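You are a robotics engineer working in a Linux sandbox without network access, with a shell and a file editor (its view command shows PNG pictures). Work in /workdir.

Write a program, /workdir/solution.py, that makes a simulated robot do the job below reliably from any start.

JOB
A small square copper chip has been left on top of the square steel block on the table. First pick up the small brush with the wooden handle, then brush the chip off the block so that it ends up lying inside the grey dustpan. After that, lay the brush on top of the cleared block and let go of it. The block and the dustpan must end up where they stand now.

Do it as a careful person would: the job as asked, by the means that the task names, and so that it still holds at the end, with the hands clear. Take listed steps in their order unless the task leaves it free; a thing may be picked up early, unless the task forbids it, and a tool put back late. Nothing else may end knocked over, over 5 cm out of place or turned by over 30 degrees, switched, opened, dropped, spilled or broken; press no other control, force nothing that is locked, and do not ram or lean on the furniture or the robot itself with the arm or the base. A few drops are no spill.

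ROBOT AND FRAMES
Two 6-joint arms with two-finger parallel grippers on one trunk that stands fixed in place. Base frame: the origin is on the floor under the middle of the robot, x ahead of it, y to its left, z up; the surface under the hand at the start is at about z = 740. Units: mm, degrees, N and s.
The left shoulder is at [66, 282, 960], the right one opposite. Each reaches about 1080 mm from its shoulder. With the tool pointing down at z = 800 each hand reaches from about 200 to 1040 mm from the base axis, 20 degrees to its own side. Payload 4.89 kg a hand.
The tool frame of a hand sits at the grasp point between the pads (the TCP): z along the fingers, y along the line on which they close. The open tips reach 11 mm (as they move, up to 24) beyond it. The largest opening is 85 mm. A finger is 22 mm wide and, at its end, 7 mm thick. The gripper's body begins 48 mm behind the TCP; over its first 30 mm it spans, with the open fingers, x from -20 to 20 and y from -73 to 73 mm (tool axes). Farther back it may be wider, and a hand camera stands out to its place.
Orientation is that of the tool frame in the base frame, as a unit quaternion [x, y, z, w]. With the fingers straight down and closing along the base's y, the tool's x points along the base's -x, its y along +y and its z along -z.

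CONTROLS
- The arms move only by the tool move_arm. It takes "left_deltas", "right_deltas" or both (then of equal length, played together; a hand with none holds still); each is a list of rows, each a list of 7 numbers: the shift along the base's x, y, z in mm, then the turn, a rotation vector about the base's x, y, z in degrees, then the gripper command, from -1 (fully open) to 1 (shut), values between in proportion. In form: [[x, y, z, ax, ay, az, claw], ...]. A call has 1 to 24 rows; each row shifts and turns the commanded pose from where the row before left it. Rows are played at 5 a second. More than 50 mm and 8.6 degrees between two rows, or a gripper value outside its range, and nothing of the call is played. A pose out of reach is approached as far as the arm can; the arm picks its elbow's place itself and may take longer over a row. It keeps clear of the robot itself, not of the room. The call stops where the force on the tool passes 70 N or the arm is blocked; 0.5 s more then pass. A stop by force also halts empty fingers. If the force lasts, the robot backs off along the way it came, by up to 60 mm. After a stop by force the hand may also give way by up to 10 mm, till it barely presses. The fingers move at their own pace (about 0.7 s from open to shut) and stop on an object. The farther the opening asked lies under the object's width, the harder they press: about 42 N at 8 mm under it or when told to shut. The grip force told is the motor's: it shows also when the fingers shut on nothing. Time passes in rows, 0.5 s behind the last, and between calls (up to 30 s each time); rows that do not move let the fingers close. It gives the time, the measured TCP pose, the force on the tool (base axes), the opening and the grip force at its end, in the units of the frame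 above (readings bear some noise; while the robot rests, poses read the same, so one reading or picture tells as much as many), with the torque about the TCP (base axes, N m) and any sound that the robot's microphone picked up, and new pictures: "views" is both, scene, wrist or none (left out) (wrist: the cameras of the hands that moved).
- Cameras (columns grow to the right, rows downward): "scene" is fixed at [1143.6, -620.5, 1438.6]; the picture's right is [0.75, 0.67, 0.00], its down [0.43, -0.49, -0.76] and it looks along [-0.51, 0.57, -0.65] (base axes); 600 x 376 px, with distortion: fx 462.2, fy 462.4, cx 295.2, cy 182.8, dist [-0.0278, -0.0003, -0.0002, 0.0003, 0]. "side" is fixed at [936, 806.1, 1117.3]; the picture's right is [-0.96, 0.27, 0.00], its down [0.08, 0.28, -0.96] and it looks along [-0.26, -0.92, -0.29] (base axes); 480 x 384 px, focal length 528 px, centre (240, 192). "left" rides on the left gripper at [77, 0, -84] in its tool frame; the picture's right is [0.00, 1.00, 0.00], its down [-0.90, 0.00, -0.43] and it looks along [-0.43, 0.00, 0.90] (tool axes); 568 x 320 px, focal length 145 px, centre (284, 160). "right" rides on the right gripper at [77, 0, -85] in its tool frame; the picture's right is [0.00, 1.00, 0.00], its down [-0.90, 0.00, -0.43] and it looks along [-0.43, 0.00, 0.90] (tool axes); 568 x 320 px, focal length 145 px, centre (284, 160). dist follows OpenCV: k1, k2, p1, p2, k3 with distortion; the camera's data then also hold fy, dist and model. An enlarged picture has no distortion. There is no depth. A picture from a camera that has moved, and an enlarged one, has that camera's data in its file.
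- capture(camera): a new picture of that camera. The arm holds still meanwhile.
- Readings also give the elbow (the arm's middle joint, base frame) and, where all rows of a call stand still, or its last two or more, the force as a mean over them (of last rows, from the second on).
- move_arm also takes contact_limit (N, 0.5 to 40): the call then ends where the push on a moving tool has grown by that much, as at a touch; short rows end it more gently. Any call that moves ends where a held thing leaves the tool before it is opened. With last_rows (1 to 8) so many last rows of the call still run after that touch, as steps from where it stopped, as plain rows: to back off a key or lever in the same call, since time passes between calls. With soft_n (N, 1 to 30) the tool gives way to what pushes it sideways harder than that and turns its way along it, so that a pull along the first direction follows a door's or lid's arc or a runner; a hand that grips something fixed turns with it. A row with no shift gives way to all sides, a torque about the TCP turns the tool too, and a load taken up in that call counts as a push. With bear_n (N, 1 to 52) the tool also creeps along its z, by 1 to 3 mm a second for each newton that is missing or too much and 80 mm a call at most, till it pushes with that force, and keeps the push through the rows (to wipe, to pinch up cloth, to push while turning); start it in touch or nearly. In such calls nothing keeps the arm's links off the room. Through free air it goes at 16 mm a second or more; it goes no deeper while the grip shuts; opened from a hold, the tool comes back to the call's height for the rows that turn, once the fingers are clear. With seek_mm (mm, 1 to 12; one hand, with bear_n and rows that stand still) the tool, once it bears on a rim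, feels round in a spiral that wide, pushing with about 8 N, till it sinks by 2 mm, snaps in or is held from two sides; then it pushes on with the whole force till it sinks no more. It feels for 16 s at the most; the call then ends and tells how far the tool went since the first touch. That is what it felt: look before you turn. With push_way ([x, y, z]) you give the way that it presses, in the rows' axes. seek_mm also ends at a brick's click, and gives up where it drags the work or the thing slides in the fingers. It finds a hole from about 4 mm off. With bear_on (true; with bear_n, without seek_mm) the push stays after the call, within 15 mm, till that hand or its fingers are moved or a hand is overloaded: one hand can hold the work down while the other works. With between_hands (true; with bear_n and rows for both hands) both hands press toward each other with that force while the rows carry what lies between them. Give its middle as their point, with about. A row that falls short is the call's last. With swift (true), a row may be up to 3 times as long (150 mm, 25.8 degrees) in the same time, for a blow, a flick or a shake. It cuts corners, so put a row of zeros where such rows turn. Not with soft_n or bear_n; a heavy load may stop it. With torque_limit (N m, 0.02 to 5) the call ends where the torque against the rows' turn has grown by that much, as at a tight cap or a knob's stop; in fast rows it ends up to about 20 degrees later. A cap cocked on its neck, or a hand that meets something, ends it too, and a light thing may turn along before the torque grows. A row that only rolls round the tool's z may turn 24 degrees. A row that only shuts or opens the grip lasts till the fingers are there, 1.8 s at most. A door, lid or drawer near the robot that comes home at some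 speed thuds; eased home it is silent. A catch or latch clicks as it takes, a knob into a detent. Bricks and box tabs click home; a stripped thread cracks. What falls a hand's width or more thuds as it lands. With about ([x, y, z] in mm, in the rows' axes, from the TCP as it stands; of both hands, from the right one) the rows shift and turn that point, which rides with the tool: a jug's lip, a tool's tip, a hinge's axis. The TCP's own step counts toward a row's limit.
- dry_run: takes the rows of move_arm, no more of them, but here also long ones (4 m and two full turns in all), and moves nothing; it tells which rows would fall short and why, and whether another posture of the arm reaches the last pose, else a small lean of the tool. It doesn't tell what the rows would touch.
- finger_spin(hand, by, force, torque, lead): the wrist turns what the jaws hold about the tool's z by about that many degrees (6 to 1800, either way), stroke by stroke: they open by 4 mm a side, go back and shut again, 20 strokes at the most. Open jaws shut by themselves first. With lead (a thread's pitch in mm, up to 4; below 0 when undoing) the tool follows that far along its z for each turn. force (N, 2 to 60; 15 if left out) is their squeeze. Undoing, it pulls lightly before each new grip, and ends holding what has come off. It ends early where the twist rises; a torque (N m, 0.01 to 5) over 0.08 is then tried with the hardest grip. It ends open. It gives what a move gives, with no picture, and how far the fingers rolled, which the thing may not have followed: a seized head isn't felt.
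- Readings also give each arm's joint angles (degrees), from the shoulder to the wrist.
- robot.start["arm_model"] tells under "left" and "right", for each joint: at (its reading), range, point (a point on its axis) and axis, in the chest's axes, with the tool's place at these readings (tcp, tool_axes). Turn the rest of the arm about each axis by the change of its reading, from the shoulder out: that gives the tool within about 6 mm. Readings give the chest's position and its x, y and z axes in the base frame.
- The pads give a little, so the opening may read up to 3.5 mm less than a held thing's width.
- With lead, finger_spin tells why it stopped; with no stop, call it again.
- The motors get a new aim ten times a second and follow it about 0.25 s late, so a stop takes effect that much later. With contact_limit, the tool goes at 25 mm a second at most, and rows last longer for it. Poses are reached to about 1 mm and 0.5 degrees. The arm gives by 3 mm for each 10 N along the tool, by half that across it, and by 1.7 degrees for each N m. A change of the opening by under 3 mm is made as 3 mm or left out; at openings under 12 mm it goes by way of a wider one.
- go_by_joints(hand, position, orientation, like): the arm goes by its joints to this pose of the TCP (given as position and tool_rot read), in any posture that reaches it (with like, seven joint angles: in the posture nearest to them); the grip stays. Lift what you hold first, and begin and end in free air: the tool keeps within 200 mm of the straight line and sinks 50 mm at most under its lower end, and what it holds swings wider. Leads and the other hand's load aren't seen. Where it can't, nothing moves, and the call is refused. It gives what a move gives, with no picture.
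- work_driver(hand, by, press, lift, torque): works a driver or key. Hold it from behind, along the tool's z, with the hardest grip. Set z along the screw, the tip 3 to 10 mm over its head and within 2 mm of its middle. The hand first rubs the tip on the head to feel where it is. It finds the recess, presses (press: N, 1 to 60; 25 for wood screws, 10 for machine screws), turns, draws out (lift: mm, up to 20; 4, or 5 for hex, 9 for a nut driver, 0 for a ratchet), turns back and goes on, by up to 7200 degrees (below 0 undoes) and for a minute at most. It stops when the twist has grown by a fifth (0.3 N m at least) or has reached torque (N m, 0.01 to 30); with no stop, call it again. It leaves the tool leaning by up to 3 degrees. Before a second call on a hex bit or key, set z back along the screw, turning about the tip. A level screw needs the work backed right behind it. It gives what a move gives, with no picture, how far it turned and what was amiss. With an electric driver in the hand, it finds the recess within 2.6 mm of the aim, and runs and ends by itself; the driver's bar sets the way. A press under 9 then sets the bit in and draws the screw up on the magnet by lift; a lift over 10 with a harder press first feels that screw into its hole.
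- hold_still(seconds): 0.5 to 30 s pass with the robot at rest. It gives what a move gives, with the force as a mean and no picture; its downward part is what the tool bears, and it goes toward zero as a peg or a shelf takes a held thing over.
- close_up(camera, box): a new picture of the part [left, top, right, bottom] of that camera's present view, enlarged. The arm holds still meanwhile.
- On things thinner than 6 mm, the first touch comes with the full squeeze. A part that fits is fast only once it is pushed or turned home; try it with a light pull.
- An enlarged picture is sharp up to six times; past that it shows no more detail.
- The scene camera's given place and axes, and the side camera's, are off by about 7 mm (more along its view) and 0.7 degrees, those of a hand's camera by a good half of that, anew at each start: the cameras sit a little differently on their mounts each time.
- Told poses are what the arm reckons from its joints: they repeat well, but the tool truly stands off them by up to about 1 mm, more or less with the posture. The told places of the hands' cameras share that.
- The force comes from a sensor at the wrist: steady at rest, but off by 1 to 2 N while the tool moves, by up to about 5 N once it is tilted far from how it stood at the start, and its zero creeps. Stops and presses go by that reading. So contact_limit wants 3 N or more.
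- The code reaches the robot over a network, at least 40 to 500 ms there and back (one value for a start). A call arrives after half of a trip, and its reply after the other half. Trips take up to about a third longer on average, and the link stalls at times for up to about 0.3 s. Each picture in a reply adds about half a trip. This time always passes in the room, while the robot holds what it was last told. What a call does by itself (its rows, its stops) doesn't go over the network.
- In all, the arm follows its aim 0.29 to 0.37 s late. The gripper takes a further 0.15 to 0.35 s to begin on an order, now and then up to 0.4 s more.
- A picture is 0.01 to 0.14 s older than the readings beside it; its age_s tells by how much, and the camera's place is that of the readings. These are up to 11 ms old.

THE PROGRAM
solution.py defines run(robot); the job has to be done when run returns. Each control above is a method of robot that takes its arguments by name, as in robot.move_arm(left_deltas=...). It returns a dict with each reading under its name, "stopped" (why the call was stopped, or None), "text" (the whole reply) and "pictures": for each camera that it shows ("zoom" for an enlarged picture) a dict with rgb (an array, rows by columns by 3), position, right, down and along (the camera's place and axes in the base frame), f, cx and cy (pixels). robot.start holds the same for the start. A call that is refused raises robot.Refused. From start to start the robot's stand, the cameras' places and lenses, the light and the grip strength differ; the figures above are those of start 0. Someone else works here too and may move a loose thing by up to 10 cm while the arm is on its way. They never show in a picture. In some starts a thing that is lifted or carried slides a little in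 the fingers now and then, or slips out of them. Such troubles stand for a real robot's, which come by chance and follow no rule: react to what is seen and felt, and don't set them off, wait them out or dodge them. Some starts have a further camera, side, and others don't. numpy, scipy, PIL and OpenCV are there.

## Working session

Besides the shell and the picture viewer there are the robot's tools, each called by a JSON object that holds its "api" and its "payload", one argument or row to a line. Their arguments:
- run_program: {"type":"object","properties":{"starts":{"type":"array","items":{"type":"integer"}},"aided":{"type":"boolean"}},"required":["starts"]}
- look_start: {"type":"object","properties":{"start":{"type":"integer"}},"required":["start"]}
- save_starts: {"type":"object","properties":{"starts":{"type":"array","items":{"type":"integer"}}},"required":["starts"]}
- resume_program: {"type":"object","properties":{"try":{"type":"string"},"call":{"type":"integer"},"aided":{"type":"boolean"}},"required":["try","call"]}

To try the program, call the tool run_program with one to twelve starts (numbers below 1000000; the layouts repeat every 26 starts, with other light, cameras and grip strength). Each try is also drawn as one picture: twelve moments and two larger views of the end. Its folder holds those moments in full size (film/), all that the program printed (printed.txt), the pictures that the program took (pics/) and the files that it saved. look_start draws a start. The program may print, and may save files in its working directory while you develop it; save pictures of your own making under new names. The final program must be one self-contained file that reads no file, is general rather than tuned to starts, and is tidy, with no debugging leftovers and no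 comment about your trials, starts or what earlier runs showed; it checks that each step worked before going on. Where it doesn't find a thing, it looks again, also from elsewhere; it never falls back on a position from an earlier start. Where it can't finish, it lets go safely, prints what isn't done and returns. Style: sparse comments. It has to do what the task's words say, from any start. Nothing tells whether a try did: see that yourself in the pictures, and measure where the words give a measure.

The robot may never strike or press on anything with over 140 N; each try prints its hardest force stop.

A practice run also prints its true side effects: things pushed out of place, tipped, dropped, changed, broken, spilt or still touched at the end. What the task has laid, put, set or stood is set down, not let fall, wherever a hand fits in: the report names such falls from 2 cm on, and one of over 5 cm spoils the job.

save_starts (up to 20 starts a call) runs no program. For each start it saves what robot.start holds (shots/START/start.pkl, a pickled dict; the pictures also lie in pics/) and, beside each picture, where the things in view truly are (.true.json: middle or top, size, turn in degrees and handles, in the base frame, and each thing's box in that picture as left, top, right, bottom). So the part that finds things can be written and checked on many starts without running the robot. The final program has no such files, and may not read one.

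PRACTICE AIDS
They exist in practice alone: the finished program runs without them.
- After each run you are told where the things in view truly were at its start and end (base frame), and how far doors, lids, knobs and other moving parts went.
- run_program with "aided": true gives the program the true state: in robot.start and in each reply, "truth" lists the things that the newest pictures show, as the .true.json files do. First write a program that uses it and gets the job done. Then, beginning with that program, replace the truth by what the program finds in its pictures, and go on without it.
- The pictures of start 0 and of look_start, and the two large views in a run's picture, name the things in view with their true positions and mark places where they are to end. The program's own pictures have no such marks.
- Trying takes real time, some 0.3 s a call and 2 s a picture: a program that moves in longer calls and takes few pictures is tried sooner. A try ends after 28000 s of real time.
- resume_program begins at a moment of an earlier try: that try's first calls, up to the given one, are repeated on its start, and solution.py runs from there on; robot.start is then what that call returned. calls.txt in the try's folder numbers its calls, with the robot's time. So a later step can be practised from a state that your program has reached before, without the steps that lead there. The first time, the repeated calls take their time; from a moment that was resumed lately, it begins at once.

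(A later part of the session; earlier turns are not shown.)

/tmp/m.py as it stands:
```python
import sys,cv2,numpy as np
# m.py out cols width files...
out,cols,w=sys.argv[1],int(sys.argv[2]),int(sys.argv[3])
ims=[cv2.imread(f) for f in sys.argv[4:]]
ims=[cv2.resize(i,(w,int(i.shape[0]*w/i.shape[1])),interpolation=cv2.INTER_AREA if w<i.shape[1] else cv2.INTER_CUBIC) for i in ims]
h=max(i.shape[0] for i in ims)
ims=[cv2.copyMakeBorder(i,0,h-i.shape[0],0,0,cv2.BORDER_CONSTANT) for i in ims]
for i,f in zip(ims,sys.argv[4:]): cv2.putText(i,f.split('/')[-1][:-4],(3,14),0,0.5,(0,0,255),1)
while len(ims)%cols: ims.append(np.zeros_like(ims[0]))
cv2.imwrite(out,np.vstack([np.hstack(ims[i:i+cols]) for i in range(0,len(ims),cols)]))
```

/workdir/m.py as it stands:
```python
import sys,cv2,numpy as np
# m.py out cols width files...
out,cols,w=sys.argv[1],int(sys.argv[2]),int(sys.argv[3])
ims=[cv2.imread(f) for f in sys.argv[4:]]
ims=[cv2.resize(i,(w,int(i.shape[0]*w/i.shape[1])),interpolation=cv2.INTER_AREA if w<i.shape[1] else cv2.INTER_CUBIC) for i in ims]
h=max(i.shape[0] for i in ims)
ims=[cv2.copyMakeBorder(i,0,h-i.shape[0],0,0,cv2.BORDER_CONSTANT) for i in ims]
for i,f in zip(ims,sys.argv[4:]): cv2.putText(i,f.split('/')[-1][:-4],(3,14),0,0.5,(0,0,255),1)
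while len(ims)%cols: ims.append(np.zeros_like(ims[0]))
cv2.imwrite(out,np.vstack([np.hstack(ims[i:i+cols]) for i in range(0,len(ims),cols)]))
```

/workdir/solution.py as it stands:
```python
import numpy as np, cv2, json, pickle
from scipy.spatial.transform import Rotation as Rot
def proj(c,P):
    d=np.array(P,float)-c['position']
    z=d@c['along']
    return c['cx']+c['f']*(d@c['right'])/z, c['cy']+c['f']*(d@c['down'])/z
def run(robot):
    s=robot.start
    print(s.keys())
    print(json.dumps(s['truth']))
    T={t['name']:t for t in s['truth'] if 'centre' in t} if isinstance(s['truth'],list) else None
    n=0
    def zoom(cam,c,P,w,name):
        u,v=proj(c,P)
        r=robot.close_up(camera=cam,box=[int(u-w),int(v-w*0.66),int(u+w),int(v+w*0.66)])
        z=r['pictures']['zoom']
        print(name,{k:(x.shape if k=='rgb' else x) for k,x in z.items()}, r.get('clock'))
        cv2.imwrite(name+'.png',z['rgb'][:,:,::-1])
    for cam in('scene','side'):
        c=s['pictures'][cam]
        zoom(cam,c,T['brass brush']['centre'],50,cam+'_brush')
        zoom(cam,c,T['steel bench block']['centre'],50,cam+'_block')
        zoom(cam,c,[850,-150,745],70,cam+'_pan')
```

View /workdir/view/a.png

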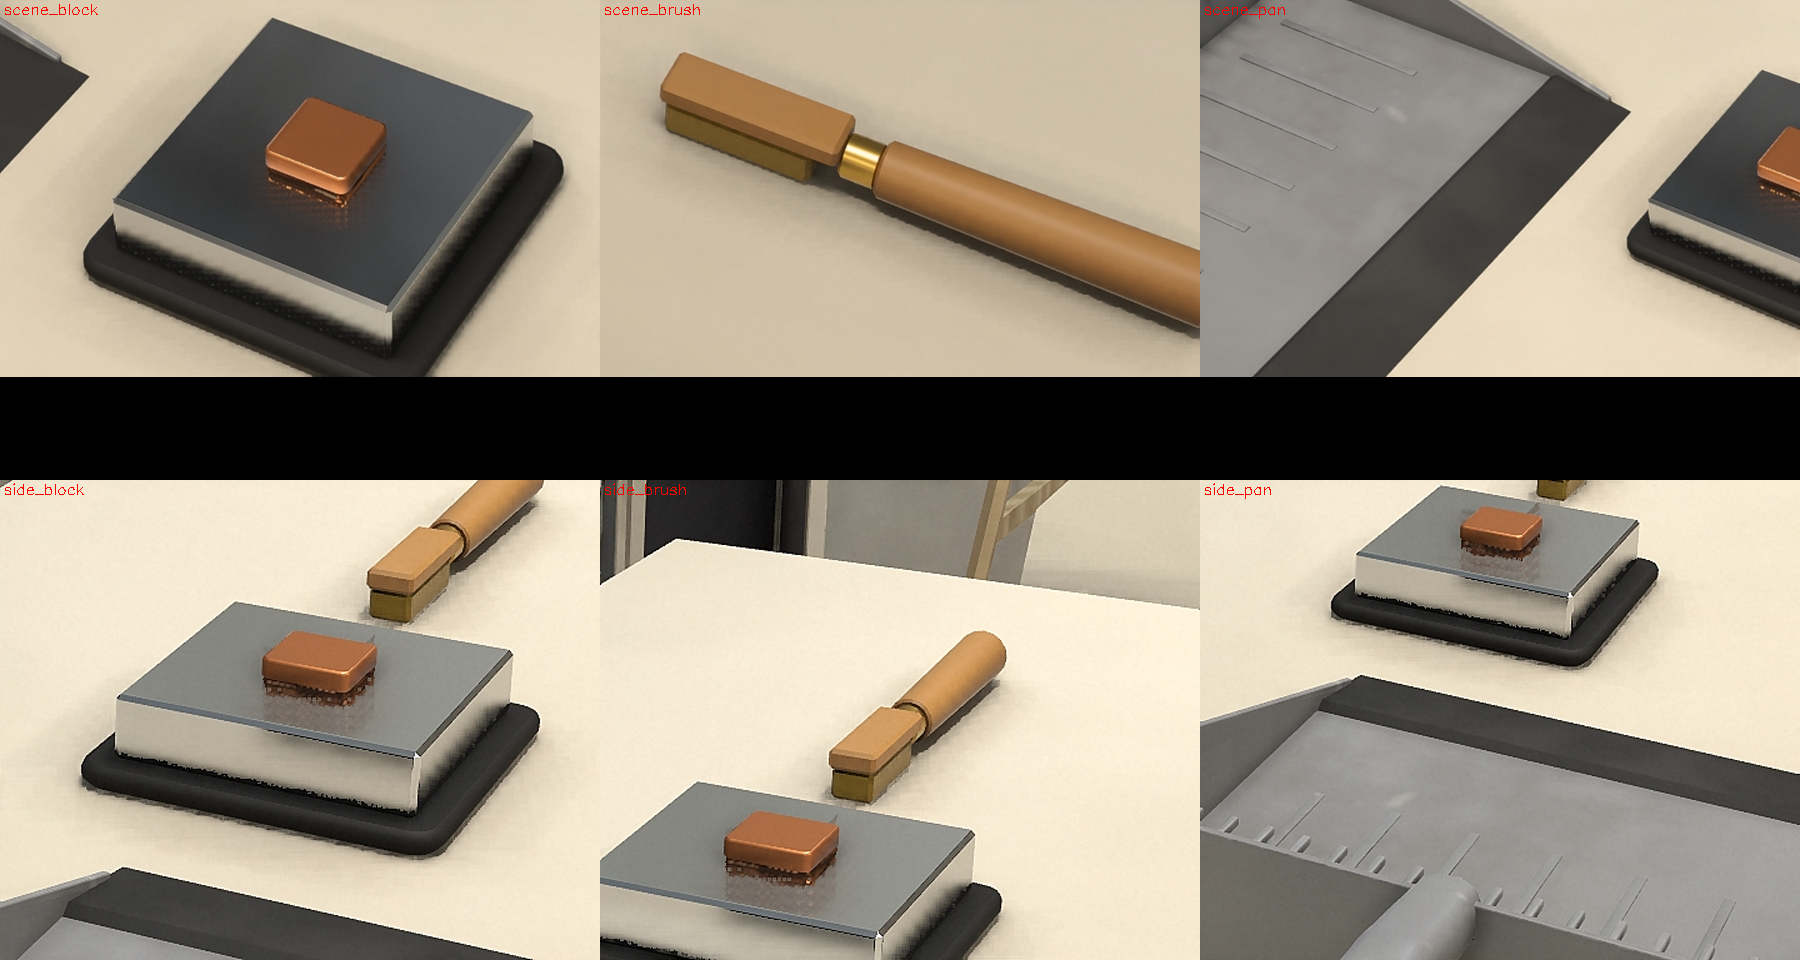

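```bash
cd /workdir; cat > kin.py <<'E'
import pickle,numpy as np
from scipy.spatial.transform import Rotation as Rot
from scipy.optimize import least_squares
d=pickle.load(open('/workdir/shots/0/start.pkl','rb'))
AM=d['arm_model']
def fk(hand,q):
    m=AM[hand]; R=np.eye(3); t=np.zeros(3)
    for i in range(7):
        if i==2: continue
        a=np.array(m['axis'][i]); p=np.array(m['point'][i])
        Ri=Rot.from_rotvec(a/np.linalg.norm(a)*np.radians(q[i]-m['at'][i])).as_matrix()
        t=t+R@(p-Ri@p); R=R@Ri
    return R@np.array(m['tcp'])+t+[0,0,960.2], R@np.array(m['tool_axes']).T
def ik(hand,p,R,q0=None):
    m=AM[hand]; q0=np.array(m['at'] if q0 is None else q0)
    def f(q):
        pp,RR=fk(hand,q); return np.r_[pp-p,200*Rot.from_matrix(RR@R.T).as_rotvec(),q[2]]
    lo=np.array([-170,-95,-1,2,-66,-170,-400.]);hi=np.array([170,112,1,164,273,170,400.])
    r=least_squares(f,q0,bounds=(lo,hi))
    return r.x,np.linalg.norm(r.fun)
def frame(beta,tilt):
    b,t=np.radians([beta,tilt]); h=np.array([np.cos(b),np.sin(b),0]); up=np.array([0,0,1.])
    z=h*np.sin(t)-up*np.cos(t); x=h*np.cos(t)+up*np.sin(t)
    return np.c_[x,np.cross(z,x),z]
if __name__=='__main__':
    for hand,p,b,t in [('left',[780,220,765],-90,35),('left',[780,320,765],-90,35),('left',[780,420,765],-90,35),('left',[880,220,765],-90,35),('left',[880,320,765],-90,35),
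        ('left',[880,-110,800],-90,0),('left',[880,-110,800],-90,15),('left',[880,-110,800],-90,25),('left',[880,-110,800],-90,35),
        ('left',[830,-120,800],-65,0),('left',[830,-120,800],-65,15),('left',[830,-120,800],-65,25),('left',[830,-140,800],-55,20),
        ('left',[810,-200,780],0,20),('left',[810,-200,780],0,30),('left',[850,-200,780],0,35),
        ('right',[900,-426,789],90,0),('right',[900,-326,789],90,0),('right',[780,320,760],90,45),('right',[780,220,760],90,35)]:
        q0=np.array(AM[hand]['at']); q0[6]=100 if b<-30 else -150
        q,e=ik(hand,np.array(p,float),frame(b,t),q0)
        print(hand,p,b,t,np.round(q),round(e,1))
E
python3 kin.py
```

```text
left [780, 220, 765] -90 35 [ -6.  49.  -0.  83. 129.  55.  83.] 0.0
left [780, 320, 765] -90 35 [-14.  48.   0.  83. 122.  56.  73.] 0.0
left [780, 420, 765] -90 35 [-21.  49.  -0.  80. 115.  58.  64.] 0.0
left [880, 220, 765] -90 35 [ -5.  61.  -0.  59. 116.  55.  84.] 0.0
left [880, 320, 765] -90 35 [-12.  60.   0.  59. 111.  56.  75.] 0.0
left [880, -110, 800] -90 0 [ 25.  84.  -0.   2.  94.  89. 115.] 33.9
left [880, -110, 800] -90 15 [ 21.  85.   0.   2.  96.  76. 113.] 13.0
left [880, -110, 800] -90 25 [ 19.  86.  -0.   2.  97.  66. 111.] 0.3
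left [880, -110, 800] -90 35 [ 17.  78.   0.  23. 112.  57. 110.] 0.0
left [830, -120, 800] -65 0 [ 27.  84.   0.   2.  88.  90. 142.] 11.2
left [830, -120, 800] -65 15 [ 24.  70.   0.  34. 115.  80. 140.] 0.0
left [830, -120, 800] -65 25 [ 23.  65.  -0.  47. 132.  73. 140.] 0.0
left [830, -140, 800] -55 20 [ 25.  68.  -0.  39. 125.  80. 152.] 0.0
left [810, -200, 780] 0 20 [  34.   79.   -0.   19.  115.  101. -147.] 0.0
left [810, -200, 780] 0 30 [  36.   75.   -0.   33.  133.  107. -148.] 0.0
left [850, -200, 780] 0 35 [  35.   82.   -0.   21.  133.  109. -150.] 0.0
right [900, -426, 789] 90 0 [ -10.   59.    0.   53.  112.   90. -280.] 0.0
right [900, -326, 789] 90 0 [  -3.   60.    0.   51.  111.   90. -273.] 0.0
right [780, 320, 760] 90 45 [  30.   94.   -0.    2.  124.   52. -230.] 3.7
right [780, 220, 760] 90 35 [  26.   74.   -0.   38.  129.   59. -239.] 0.0
```

```bash
cd /workdir; cat > lib0.py <<'E'
import numpy as np, cv2, json, pickle
from scipy.spatial.transform import Rotation as Rot
np.set_printoptions(precision=1,suppress=True,linewidth=150)
UP=np.array([0,0,1.])
def frame(beta,tilt):
    b,t=np.radians([beta,tilt]); h=np.array([np.cos(b),np.sin(b),0])
    z=h*np.sin(t)-UP*np.cos(t); x=h*np.cos(t)+UP*np.sin(t)
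    return np.c_[x,np.cross(z,x),z]
def proj(c,P):
    d=np.array(P,float)-c['position']
    z=d@c['along']
    return c['cx']+c['f']*(d@c['right'])/z, c['cy']+c['f']*(d@c['down'])/z
class Arm:
    def __init__(s,robot,hand):
        s.r=robot; s.hand=hand; s.last=robot.start; s.grip=-1 if robot.start[hand+'_width']>60 else 1
    @property
    def p(s): return np.array(s.last[s.hand+'_position'],float)
    @property
    def R(s): return Rot.from_quat(s.last[s.hand+'_tool_rot']).as_matrix()
    def rows(s,rows,**kw):
        s.last=s.r.move_arm(**{s.hand+'_deltas':[list(map(float,r)) for r in rows]},**kw)
        l=s.last
        print('  ',l['clock'],s.p,'F',l[s.hand+'_contact_force'],'M',l[s.hand+'_moment'],'w',l[s.hand+'_width'],l['stopped'])
        return l
    def go(s,p,R=None,step=40,turn=8,**kw):
        d=np.array(p,float)-s.p
        w=np.zeros(3) if R is None else Rot.from_matrix(R@s.R.T).as_rotvec(degrees=True)
        n=max(1,int(np.ceil(np.linalg.norm(d)/step)),int(np.ceil(np.linalg.norm(w)/turn)))
        row=[*(d/n),*(w/n),s.grip]
        while n>0:
            k=min(n,24); n-=k
            l=s.rows([row]*k,**kw)
            if l['stopped']: break
        return l
    def set(s,g,**kw):
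        s.grip=g; return s.rows([[0]*6+[g]]*2,**kw)
def truth(l):
    return {t['name']:t for t in l['truth'] if 'centre' in t}
def show(robot,names=('copper offcut','dustpan','steel bench block','brass brush')):
    r=robot.capture(camera='scene'); T=truth(r)
    print('      T:',*[f"{n[:6]} {T[n]['centre']} y{T[n]['yaw']} t{T[n]['tilt']};" for n in names if n in T])
    return T
def zoom(robot,cam,c,P,w,name):
    u,v=proj(c,P); H,W=c['rgb'].shape[:2]; h=w*H/W
    u=np.clip(u,w,W-w); v=np.clip(v,h,H-h)
    r=robot.close_up(camera=cam,box=[int(u-w),int(v-h),int(u+w),int(v+h)])
    z=r['pictures']['zoom']
    cv2.imwrite(name+'.png',z['rgb'][:,:,::-1]); pickle.dump(z,open(name+'.pkl','wb'))
    return z
E
cat > exp.py <<'E'
def run(robot):
    T=truth(robot.start); y0=T['steel bench block']['centre'][1]
    A=Arm(robot,'right')
    A.go([A.p[0],A.p[1],1000])
    A.go([790,y0-130,850],frame(180,0))
    c=robot.capture(camera='right')['pictures']['right']
    zoom(robot,'right',c,[780,y0-130,745],70,'z_pan1')
    A.go([700,y0-130,790],frame(180,-35))
    c=robot.capture(camera='right')['pictures']['right']
    zoom(robot,'right',c,[780,y0-130,745],70,'z_pan2')
    zoom(robot,'right',c,[800,y0,745],70,'z_blk')
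    A.go([650,-300,1000],frame(180,0))
    A=Arm(robot,'left')
    h=np.array(T['brass brush']['handles'][0])
    R=frame(-90,40)
    A.go([h[0],h[1]+40,900],frame(-90,0))
    A.go(h-R[:,2]*90,R,views='both')
    A.set(-0.1)
    A.go(h-R[:,2]*17+UP*2,R,step=15,views='both')
    l=A.set(1,views='both')
    print(l['text'])
    show(robot)
    A.go(A.p+UP*80,views='both')
    show(robot)
    for cam in('scene','side'):
        zoom(robot,cam,robot.start['pictures'][cam],A.p+[0,-30,0],70,'z_'+cam)
E
cat lib0.py exp.py > solution.py
```

```text
(no output)
```

{"api": "run_program", "payload": {
  "starts": [3],
  "aided": true
}}

```text
start 3: the program ran to its end; ended at 20 s after 19 calls; force stops 0; side effects: brass brush was dragged, not carried; picture: runs/004_start3/film.png
truly, at the start (base frame, mm): brass brush middle [780.0, 185.0, 750.0], turned -180.0 degrees; copper offcut middle [800.0, -30.0, 773.0], turned 90.0 degrees; dustpan top [900.0, -270.0, 745.0], turned 90.0 degrees; steel bench block middle [800.0, -30.0, 755.0], turned 90.0 degrees
truly, at the end (base frame, mm): brass brush middle [727.0, 179.0, 750.0], turned -179.0 degrees; copper offcut middle [800.0, -30.0, 773.0], turned 90.0 degrees; dustpan top [900.0, -270.0, 745.0], turned 90.0 degrees; steel bench block middle [800.0, -30.0, 755.0], turned 90.0 degrees; dustpan middle [900.0, -308.0, 772.0], turned 90.0 degrees; plastic chair middle [940.0, 236.0, 403.0], turned -1.0 degrees
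   1.1 [ 511.7 -227.1 1000.2] F [0.2, 0.2, 0.3] M [-0.02, 0.04, 0.01] w 85.2 None
   3.8 [ 789.5 -159.6  849.5] F [0.0, 0.0, 0.2] M [0.01, -0.01, 0.02] w 85.2 None
   5.6 [ 699.8 -160.5  790.5] F [0.1, 1.1, 0.0] M [-0.13, 0.02, -0.17] w 85.2 None
   8.1 [ 649.4 -299.1  999.7] F [0.4, 0.2, 0.3] M [-0.03, 0.11, -0.01] w 85.2 None
   11.2 [781.  260.4 899.7] F [-0.2, 0.0, -0.1] M [-0.02, -0.03, 0.0] w 85.2 None
   13.1 [779.4 278.3 820.9] F [0.5, 0.2, -0.1] M [-0.03, 0.08, -0.08] w 85.2 None
   14.6 [779.5 278.4 820.5] F [0.3, 0.2, -0.2] M [-0.03, 0.07, -0.04] w 47.2 None
   16.3 [779.5 230.2 765.4] F [0.1, 0.9, 0.1] M [-0.08, 0.03, -0.05] w 47.2 None
   18.3 [779.5 230.3 765.7] F [-0.8, 0.8, 1.1] M [-0.03, -0.02, 0.0] w 0.0 None
clock: 18.3
left_position: [779.5, 230.3, 765.7]
left_tool_rot: [-0.664, 0.665, -0.241, -0.241]
left_contact_force: [-0.8, 0.8, 1.1]
left_mean force: [-0.25, 0.9, 0.76]
left_moment: [-0.03, -0.02, 0.0]
left_width: 0.0
left_finger_force: 23.2
left_joint angles: [-8.0, 49.9, 0.0, 83.7, 126.9, 50.6, 79.5]
left_elbow: [383.0, 457.9, 1233.9]
right_position: [650.2, -299.9, 999.6]
right_tool_rot: [-0.002, 1.0, -0.001, 0.003]
right_contact_force: [0.0, 0.0, 0.1]
right_mean force: [0.09, 0.11, 0.02]
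right_moment: [0.02, 0.02, 0.01]
right_width: 85.2
right_finger_force: 0.1
right_joint angles: [-1.3, 15.8, 0.0, 93.3, 109.3, 90.1, -1.5]
right_elbow: [176.0, -416.2, 1369.0]
left joints allow a turn about the tool's z of: [250.0, -90.0]
chest position: [-0.0, 0.2, 959.9]
chest axes: [[1.0, 0.0, 0.0], [0.0, 1.0, 0.0], [0.0, 0.0, 1.0]]
      T: copper [800.0, -30.0, 773.0] y90.0 t0; dustpa [900.0, -308.0, 772.0] y90.0 t0; steel  [800.0, -30.0, 755.0] y90.0 t0; brass  [727.0, 179.0, 750.0] y-179.0 t0;
   19.6 [779.  230.4 845.9] F [0.1, 0.3, -0.3] M [-0.06, 0.05, -0.04] w 0.0 None
      T: copper [800.0, -30.0, 773.0] y90.0 t0; dustpa [900.0, -308.0, 772.0] y90.0 t0; steel  [800.0, -30.0, 755.0] y90.0 t0; brass  [727.0, 179.0, 750.0] y-179.0 t0;
```

```bash
cd /workdir; d=runs/004_start3; cat $d/calls.txt | cut -c1-150; ls $d/pics | grep png | tr '\n' ' '; python3 m.py view/a.png 3 568 $d/z_pan1.png $d/z_pan2.png $d/z_blk.png $d/pics/0*_left.png $d/z_scene.png
```

```text
1 1.1 s move_arm
2 3.8 s move_arm
3 3.8 s capture
4 3.9 s close_up
5 5.6 s move_arm
6 5.7 s capture
7 5.7 s close_up
8 5.8 s close_up
9 8.1 s move_arm
10 11.2 s move_arm
11 13.1 s move_arm
12 14.6 s move_arm
13 16.3 s move_arm
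14 18.3 s move_arm
15 18.4 s capture
16 19.6 s move_arm
17 19.7 s capture
18 19.8 s close_up
19 19.9 s close_up
000_left.png 000_right.png 000_scene.png 000_side.png 003_right.png 004_zoom.png 007_right.png 008_zoom.png 009_zoom.png 013_left.png 013_scene.png 015_left.png 015_scene.png 016_left.png 016_scene.png 017_scene.png 018_left.png 018_scene.png 019_scene.png 020_zoom.png 021_zoom.png 
```

View /workdir/view/a.png

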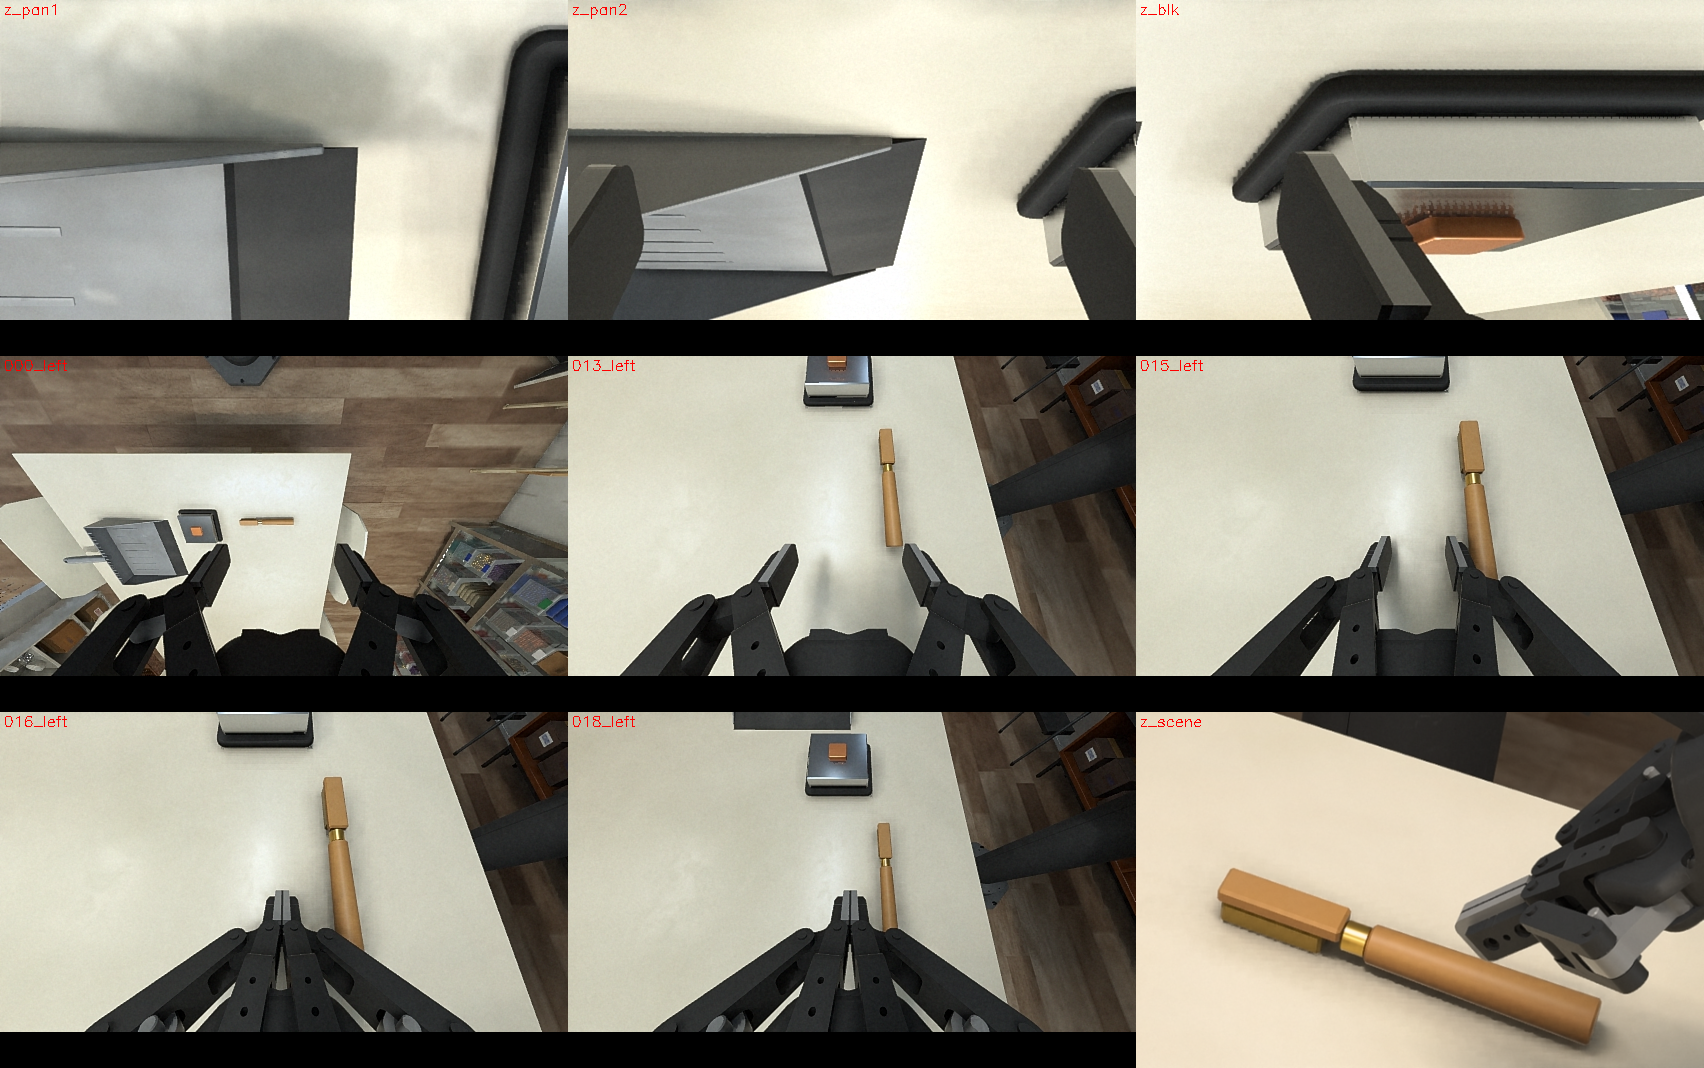

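```bash
cd /workdir; cat > exp.py <<'E'
G=45
def run(robot):
    T=truth(robot.start); y0=T['steel bench block']['centre'][1]
    A=Arm(robot,'right')
    A.go([560,-420,1050])
    A=Arm(robot,'left')
    h=np.array(T['brass brush']['handles'][0])
    R=frame(-90,G)
    A.grip=-0.1
    A.go([h[0],h[1]+40,900],frame(-90,0))
    A.go(h-R[:,2]*90,R)
    T=show(robot); b=T['brass brush']; h=np.array(b['handles'][0]); beta=b['yaw']+90; R=frame(beta,G)
    A.go(h-R[:,2]*60,R)
    A.go(h-R[:,2]*14+UP*4.5,R,step=15)
    l=A.set(1,views='wrist')
    T=show(robot)
    b=T['brass brush']; u=np.array([np.cos(np.radians(beta)),np.sin(np.radians(beta)),0])
    tip=np.array([*b['centre'][:2],740])+u*82
    loc=A.R.T@(tip-A.p); print('tip',loc)
    A.go(A.p+UP*80,views='wrist')
    print(robot.hold_still(seconds=1)['text'][:300])
    show(robot)
    for cam in('scene','side'):
        zoom(robot,cam,robot.start['pictures'][cam],A.p+[0,-30,0],70,'z_'+cam)
    def tipto(P,beta,pitch,**kw):
        R=frame(beta,G-pitch); return A.go(np.array(P)-R@loc,R,**kw)
    tipto([770,y0-20,810],-90,8)
    tipto([770,y0-20,776],-90,8,step=10,views='wrist')
    show(robot)
    tipto([770,y0-20,765],-90,8,step=1.5,contact_limit=3)
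    show(robot)
    A.go(A.p+UP*2.5)
    for i in range(4):
        A.go(A.p+[25,0,0],step=10,views='wrist'); T=show(robot)
    zoom(robot,'scene',robot.start['pictures']['scene'],[860,y0,760],70,'z_off')
    A.go(A.p+UP*30)
    c=np.array(T['copper offcut']['centre'])
    tipto([c[0],c[1]+35,790],-90,15)
    tipto([c[0],c[1]+35,745],-90,15,step=10,views='wrist')
    tipto([c[0],c[1]+35,735],-90,15,step=1.5,contact_limit=3)
    A.go(A.p+UP*2.5)
    print('tip',A.p+A.R@loc)
    for i in range(6):
        A.go(A.p+[0,-20,0],step=10,views='wrist'); T=show(robot)
E
cat lib0.py exp.py > solution.py
```

```text
(no output)
```

{"api": "run_program", "payload": {
  "starts": [3],
  "aided": true
}}

```text
start 3: the program ran to its end; ended at 40 s after 45 calls; force stops 0; side effects: brass brush is still touched; picture: runs/005_start3/film.png
truly, at the start (base frame, mm): brass brush middle [780.0, 185.0, 750.0], turned -180.0 degrees; copper offcut middle [800.0, -30.0, 773.0], turned 90.0 degrees; dustpan top [900.0, -270.0, 745.0], turned 90.0 degrees; steel bench block middle [800.0, -30.0, 755.0], turned 90.0 degrees
truly, at the end (base frame, mm): brass brush middle [868.0, -37.0, 767.0], turned -180.0 degrees; copper offcut middle [880.0, -133.0, 743.0], turned 91.0 degrees; dustpan top [900.0, -281.0, 745.0], turned 91.0 degrees; steel bench block middle [800.0, -30.0, 755.0], turned 90.0 degrees; dustpan middle [901.0, -318.0, 772.0], turned 91.0 degrees; plastic chair middle [940.0, 236.0, 403.0], turned -1.0 degrees
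.0, -30.0, 755.0] y90.0 t0; brass  [820.0, 30.0, 792.0] y180.0 t7;
   24.2 [845.5  72.1 813.3] F [0.0, 0.3, -0.7] M [-0.02, 0.04, -0.03] w 18.0 None
      T: copper [868.0, -27.0, 749.0] y93.0 t20; dustpa [900.0, -308.0, 772.0] y90.0 t0; steel  [800.0, -30.0, 755.0] y90.0 t0; brass  [845.0, 30.0, 793.0] y180.0 t7;
   25.6 [870.1  71.6 813.5] F [-0.4, 0.3, -0.5] M [-0.02, -0.01, 0.01] w 18.0 None
      T: copper [868.0, -27.0, 749.0] y93.0 t20; dustpa [900.0, -308.0, 772.0] y90.0 t0; steel  [800.0, -30.0, 755.0] y90.0 t0; brass  [870.0, 30.0, 793.0] y180.0 t7;
   26.7 [870.3  71.8 843.1] F [0.3, 0.4, -1.0] M [-0.06, 0.06, -0.06] w 18.0 None
   27.8 [869.  124.6 847.5] F [0.2, 0.2, -0.9] M [0.01, 0.05, -0.04] w 18.0 None
   29.5 [869.9 123.5 803. ] F [-0.6, 1.3, 2.7] M [-0.3, -0.01, -0.02] w 18.0 None
   31.8 [869.1 123.  791.4] F [0.4, 0.9, 2.7] M [-0.29, 0.12, -0.1] w 18.0 None
   32.7 [868.8 122.8 792.9] F [0.2, 0.6, -0.3] M [-0.03, 0.02, -0.06] w 18.0 None
tip [868.    7.7 734.7]
   33.8 [868.8 102.9 793.2] F [0.1, 1.0, -0.8] M [-0.09, 0.05, -0.04] w 18.0 None
      T: copper [870.0, -35.0, 748.0] y93.0 t18; dustpa [900.0, -308.0, 772.0] y90.0 t0; steel  [800.0, -30.0, 755.0] y90.0 t0; brass  [869.0, 63.0, 767.0] y-180.0 t11;
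   35.0 [868.8  83.2 792.6] F [0.1, 0.9, -0.4] M [-0.07, 0.04, -0.03] w 18.0 None
      T: copper [874.0, -55.0, 748.0] y93.0 t16; dustpa [900.0, -308.0, 772.0] y90.0 t0; steel  [800.0, -30.0, 755.0] y90.0 t0; brass  [869.0, 44.0, 767.0] y180.0 t11;
   36.2 [868.7  62.7 793.4] F [-0.3, 0.6, -0.4] M [-0.03, -0.01, -0.02] w 18.0 None
      T: copper [877.0, -72.0, 743.0] y94.0 t0; dustpa [900.0, -308.0, 772.0] y90.0 t0; steel  [800.0, -30.0, 755.0] y90.0 t0; brass  [869.0, 23.0, 767.0] y180.0 t11;
   37.4 [868.7  43.5 792.8] F [-0.2, 0.9, -0.6] M [-0.04, 0.01, 0.0] w 18.0 None
      T: copper [878.0, -92.0, 743.0] y96.0 t0; dustpa [900.0, -308.0, 772.0] y90.0 t0; steel  [800.0, -30.0, 755.0] y90.0 t0; brass  [869.0, 4.0, 767.0] y-180.0 t11;
   38.6 [868.9  23.4 793.1] F [0.2, 0.9, 0.0] M [-0.03, 0.04, -0.04] w 18.0 None
      T: copper [880.0, -112.0, 743.0] y100.0 t0; dustpa [900.0, -308.0, 772.0] y90.0 t0; steel  [800.0, -30.0, 755.0] y90.0 t0; brass  [869.0, -16.0, 767.0] y-180.0 t11;
   39.8 [868.5   2.8 792.8] F [0.4, 1.2, 0.2] M [-0.01, 0.07, -0.05] w 18.0 None
      T: copper [880.0, -133.0, 743.0] y91.0 t0; dustpa [901.0, -318.0, 772.0] y91.0 t0; steel  [800.0, -30.0, 755.0] y90.0 t0; brass  [868.0, -37.0, 767.0] y-180.0 t11;
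```

```bash
cd /workdir; d=runs/005_start3; head -52 $d/printed.txt | cut -c1-200;  ls $d/pics | grep left.png | tr '\n' ' '; L=($d/pics/0*_left.png); python3 m.py view/a.png 3 568 $d/z_scene.png $d/z_side.png $d/z_off.png ${L[2]} ${L[3]} ${L[5]} ${L[7]} ${L[8]} ${L[-1]}
```

```text
   1.7 [ 560.2 -420.1 1050.1] F [-0.2, 0.2, -0.1] M [-0.04, -0.01, -0.01] w 85.2 None
   4.8 [780.6 260.6 900.2] F [-0.4, -0.4, -0.1] M [0.04, -0.07, 0.01] w 47.2 None
   6.7 [780.2 282.9 814.1] F [-0.1, 0.3, -0.2] M [-0.07, 0.01, -0.02] w 47.2 None
      T: copper [800.0, -30.0, 773.0] y90.0 t0; steel  [800.0, -30.0, 755.0] y90.0 t0; brass  [780.0, 185.0, 750.0] y-180.0 t0;
   7.7 [779.7 262.9 793.5] F [0.4, 0.6, 0.1] M [-0.04, 0.07, -0.08] w 47.2 None
   8.9 [779.7 229.7 764.5] F [-0.3, 0.9, 0.1] M [-0.11, 0.01, 0.0] w 47.2 None
   10.6 [779.6 229.5 765.2] F [-0.1, 0.6, 0.7] M [-0.17, 0.05, -0.1] w 18.0 None
      T: copper [800.0, -30.0, 773.0] y90.0 t0; steel  [800.0, -30.0, 755.0] y90.0 t0; brass  [779.0, 185.0, 751.0] y-180.0 t0;
tip [ 71.8   1.3 107.1]
   11.8 [780.1 230.  844.8] F [0.0, 0.9, -1.6] M [-0.16, 0.02, -0.06] w 18.0 None
clock: 13.4
left_position: [780.1, 229.9, 844.9]
left_tool_rot: [0.655, -0.652, 0.271, 0.269]
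left_contact_force: [0.0, 0.5, -0.9]
left_mean force: [-0.15, 0.4, -1.02]
left_moment: [-0.05, 0.01, -0.07]
left_width: 18.0
left_finger_force: 28.2
left_joint angles: [-9.2, 43.8, 0.0, 83.2, 118.4, 45.8, 7
      T: copper [800.0, -30.0, 773.0] y90.0 t0; steel  [800.0, -30.0, 755.0] y90.0 t0; brass  [780.0, 185.0, 830.0] y-180.0 t0;
   15.3 [771.2  71.7 852.8] F [0.2, 0.8, -0.8] M [-0.08, 0.06, -0.03] w 18.0 None
   16.8 [771.8  71.6 818.7] F [0.1, 0.5, -0.3] M [-0.03, 0.04, -0.02] w 18.0 None
      T: copper [800.0, -30.0, 773.0] y90.0 t0; dustpa [900.0, -308.0, 772.0] y90.0 t0; steel  [800.0, -30.0, 755.0] y90.0 t0; brass  [771.0, 30.0, 798.0] y-180.0 t8;
   19.2 [770.6  71.9 810.3] F [0.0, 0.9, -0.4] M [-0.07, 0.02, -0.02] w 18.0 stopped in row 8 (left hand): the force on the tool changed by as much as was asked; the commanded pose now lies on the row
      T: copper [800.0, -30.0, 773.0] y90.0 t0; dustpa [900.0, -308.0, 772.0] y90.0 t0; steel  [800.0, -30.0, 755.0] y90.0 t0; brass  [770.0, 29.0, 791.0] y180.0 t6;
   20.1 [770.6  71.8 813.5] F [-0.1, 0.6, -0.6] M [-0.04, 0.01, -0.01] w 18.0 None
   21.4 [794.9  72.  813.3] F [-0.2, 0.7, -0.7] M [-0.07, -0.01, -0.03] w 18.0 None
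      T: copper [817.0, -30.0, 773.0] y90.0 t0; dustpa [900.0, -308.0, 772.0] y90.0 t0; steel  [800.0, -30.0, 755.0] y90.0 t0; brass  [794.0, 30.0, 793.0] y180.0 t7;
   22.8 [820.   72.  812.9] F [-0.5, 0.7, -0.5] M [-0.05, -0.03, -0.01] w 18.0 None
      T: copper [842.0, -30.0, 773.0] y90.0 t0; dustpa [900.0, -308.0, 772.0] y90.0 t0; steel  [800.0, -30.0, 755.0] y90.0 t0; brass  [820.0, 30.0, 792.0] y180.0 t7;
   24.2 [845.5  72.1 813.3] F [0.0, 0.3, -0.7] M [-0.02, 0.04, -0.03] w 18.0 None
      T: copper [868.0, -27.0, 749.0] y93.0 t20; dustpa [900.0, -308.0, 772.0] y90.0 t0; steel  [800.0, -30.0, 755.0] y90.0 t0; brass  [845.0, 30.0, 793.0] y180.0 t7;
   25.6 [870.1  71.6 813.5] F [-0.4, 0.3, -0.5] M [-0.02, -0.01, 0.01] w 18.0 None
      T: copper [868.0, -27.0, 749.0] y93.0 t20; dustpa [900.0, -308.0, 772.0] y90.0 t0; steel  [800.0, -30.0, 755.0] y90.0 t0; brass  [870.0, 30.0, 793.0] y180.0 t7;
   26.7 [870.3  71.8 843.1] F [0.3, 0.4, -1.0] M [-0.06, 0.06, -0.06] w 18.0 None
   27.8 [869.  124.6 847.5] F [0.2, 0.2, -0.9] M [0.01, 0.05, -0.04] w 18.0 None
   29.5 [869.9 123.5 803. ] F [-0.6, 1.3, 2.7] M [-0.3, -0.01, -0.02] w 18.0 None
   31.8 [869.1 123.  791.4] F [0.4, 0.9, 2.7] M [-0.29, 0.12, -0.1] w 18.0 None
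   32.7 [868.8 122.8 792.9] F [0.2, 0.6, -0.3] M [-0.03, 0.02, -0.06] w 18.0 None
tip [868.    7.7 734.7]
   33.8 [868.8 102.9 793.2] F [0.1, 1.0, -0.8] M [-0.09, 0.05, -0.04] w 18.0 None
      T: copper [870.0, -35.0, 748.0] y93.0 t18; dustpa [900.0, -308.0, 772.0] y90.0 t0; steel  [800.0, -30.0, 755.0] y90.0 t0; brass  [869.0, 63.0, 767.0] y-180.0 t11;
   35.0 [868.8  83.2 792.6] F [0.1, 0.9, -0.4] M [-0.07, 0.04, -0.03] w 18.0 None
      T: copper [874.0, -55.0, 748.0] y93.0 t16; dustpa [900.0, -308.0, 772.0] y90.0 t0; steel  [800.0, -30.0, 755.0] y90.0 t0; brass  [869.0, 44.0, 767.0] y180.0 t11;
   36.2 [868.7  62.7 793.4] F [-0.3, 0.6, -0.4] M [-0.03, -0.01, -0.02] w 18.0 None
      T: copper [877.0, -72.0, 743.0] y94.0 t0; dustpa [900.0, -308.0, 772.0] y90.0 t0; steel  [800.0, -30.0, 755.0] y90.0 t0; brass  [869.0, 23.0, 767.0] y180.0 t11;
   37.4 [868.7  43.5 792.8] F [-0.2, 0.9, -0.6] M [-0.04, 0.01, 0.0] w 18.0 None
      T: copper [878.0, -92.0, 743.0] y96.0 t0; dustpa [900.0, -308.0, 772.0] y90.0 t0; steel  [800.0, -30.0, 755.0] y90.0 t0; brass  [869.0, 4.0, 767.0] y-180.0 t11;
   38.6 [868.9  23.4 793.1] F [0.2, 0.9, 0.0] M [-0.03, 0.04, -0.04] w 18.0 None
      T: copper [880.0, -112.0, 743.0] y100.0 t0; dustpa [900.0, -308.0, 772.0] y90.0 t0; steel  [800.0, -30.0, 755.0] y90.0 t0; brass  [869.0, -16.0, 767.0] y-180.0 t11;
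   39.8 [868.5   2.8 792.8] F [0.4, 1.2, 0.2] M [-0.01, 0.07, -0.05] w 18.0 None
      T: copper [880.0, -133.0, 743.0] y91.0 t0; dustpa [901.0, -318.0, 772.0] y91.0 t0; steel  [800.0, -30.0, 755.0] y90.0 t0; brass  [868.0, -37.0, 767.0] y-180.0 t11;
000_left.png 008_left.png 010_left.png 016_left.png 021_left.png 023_left.png 025_left.png 027_left.png 032_left.png 036_left.png 038_left.png 040_left.png 042_left.png 044_left.png 046_left.png 
```

View /workdir/view/a.png

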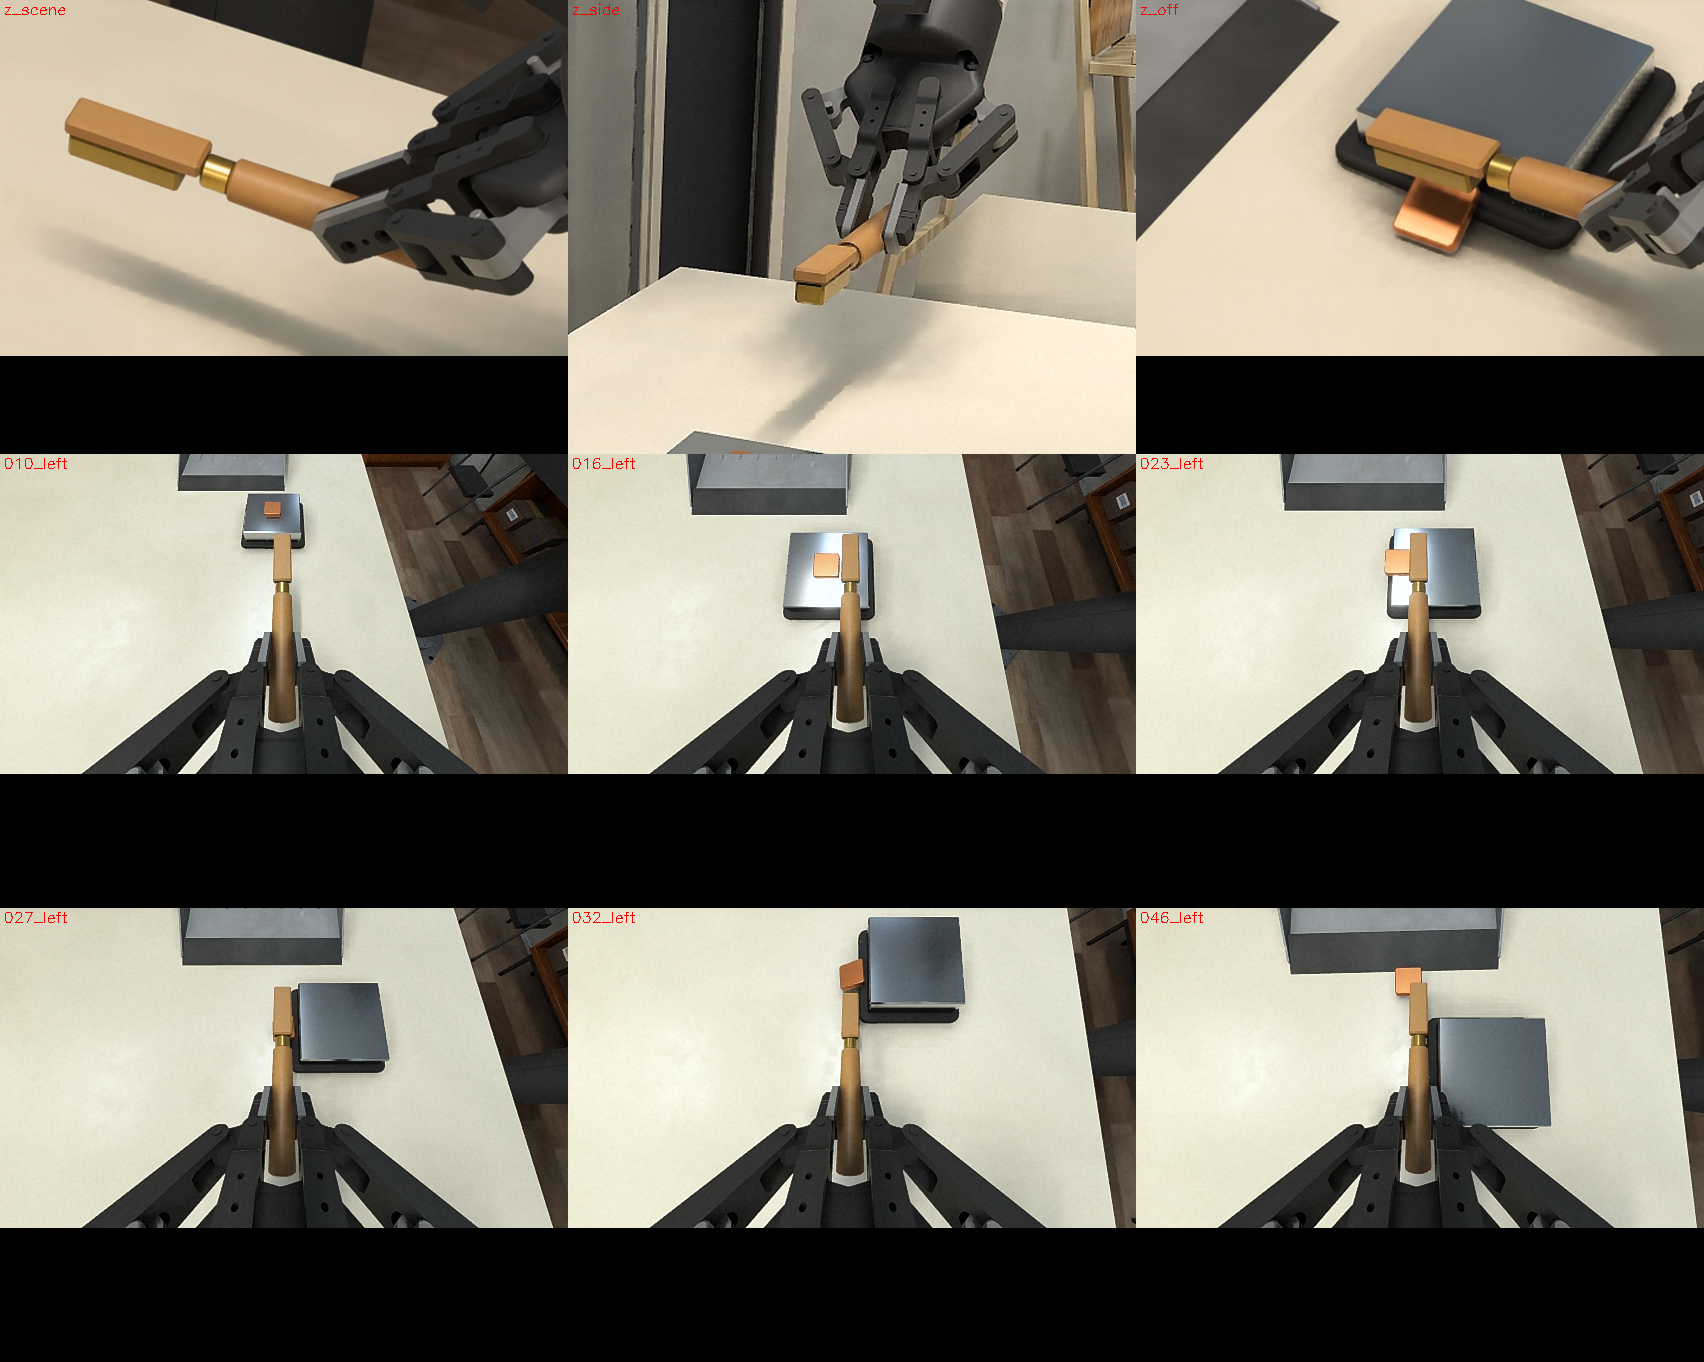

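```bash
cd /workdir; tail -8 runs/005_start3/calls.txt; cat > exp.py <<'E'
G=45
def run(robot):
    T=show(robot)
    B=Arm(robot,'right'); A=Arm(robot,'left')
    h=np.array(T['dustpan']['handles'][0]); print(h)
    R=frame(-90,0)
    B.grip=0
    B.go([h[0],h[1],900],R,views='both')
    B.go([h[0],h[1],830],R,views='wrist')
    B.go(h+UP*8,R,step=15,views='wrist')
    B.set(1,views='both')
    show(robot)
    A.last=B.last
    A.go(A.p+[0,15,0]);A.go(A.p+[10,0,0])
    for i in range(12):
        A.go(A.p+[0,-10 if i else -20,0 if i<3 else 1],step=5); T=show(robot)
        if i in(3,6): zoom(robot,'scene',robot.capture(camera='scene')['pictures']['scene'],T['copper offcut']['centre'],50,f'z_{i}')
E
cat lib0.py exp.py > solution.py
```

```text
38 36.2 s move_arm
39 36.3 s capture
40 37.4 s move_arm
41 37.5 s capture
42 38.6 s move_arm
43 38.7 s capture
44 39.8 s move_arm
45 39.8 s capture
```

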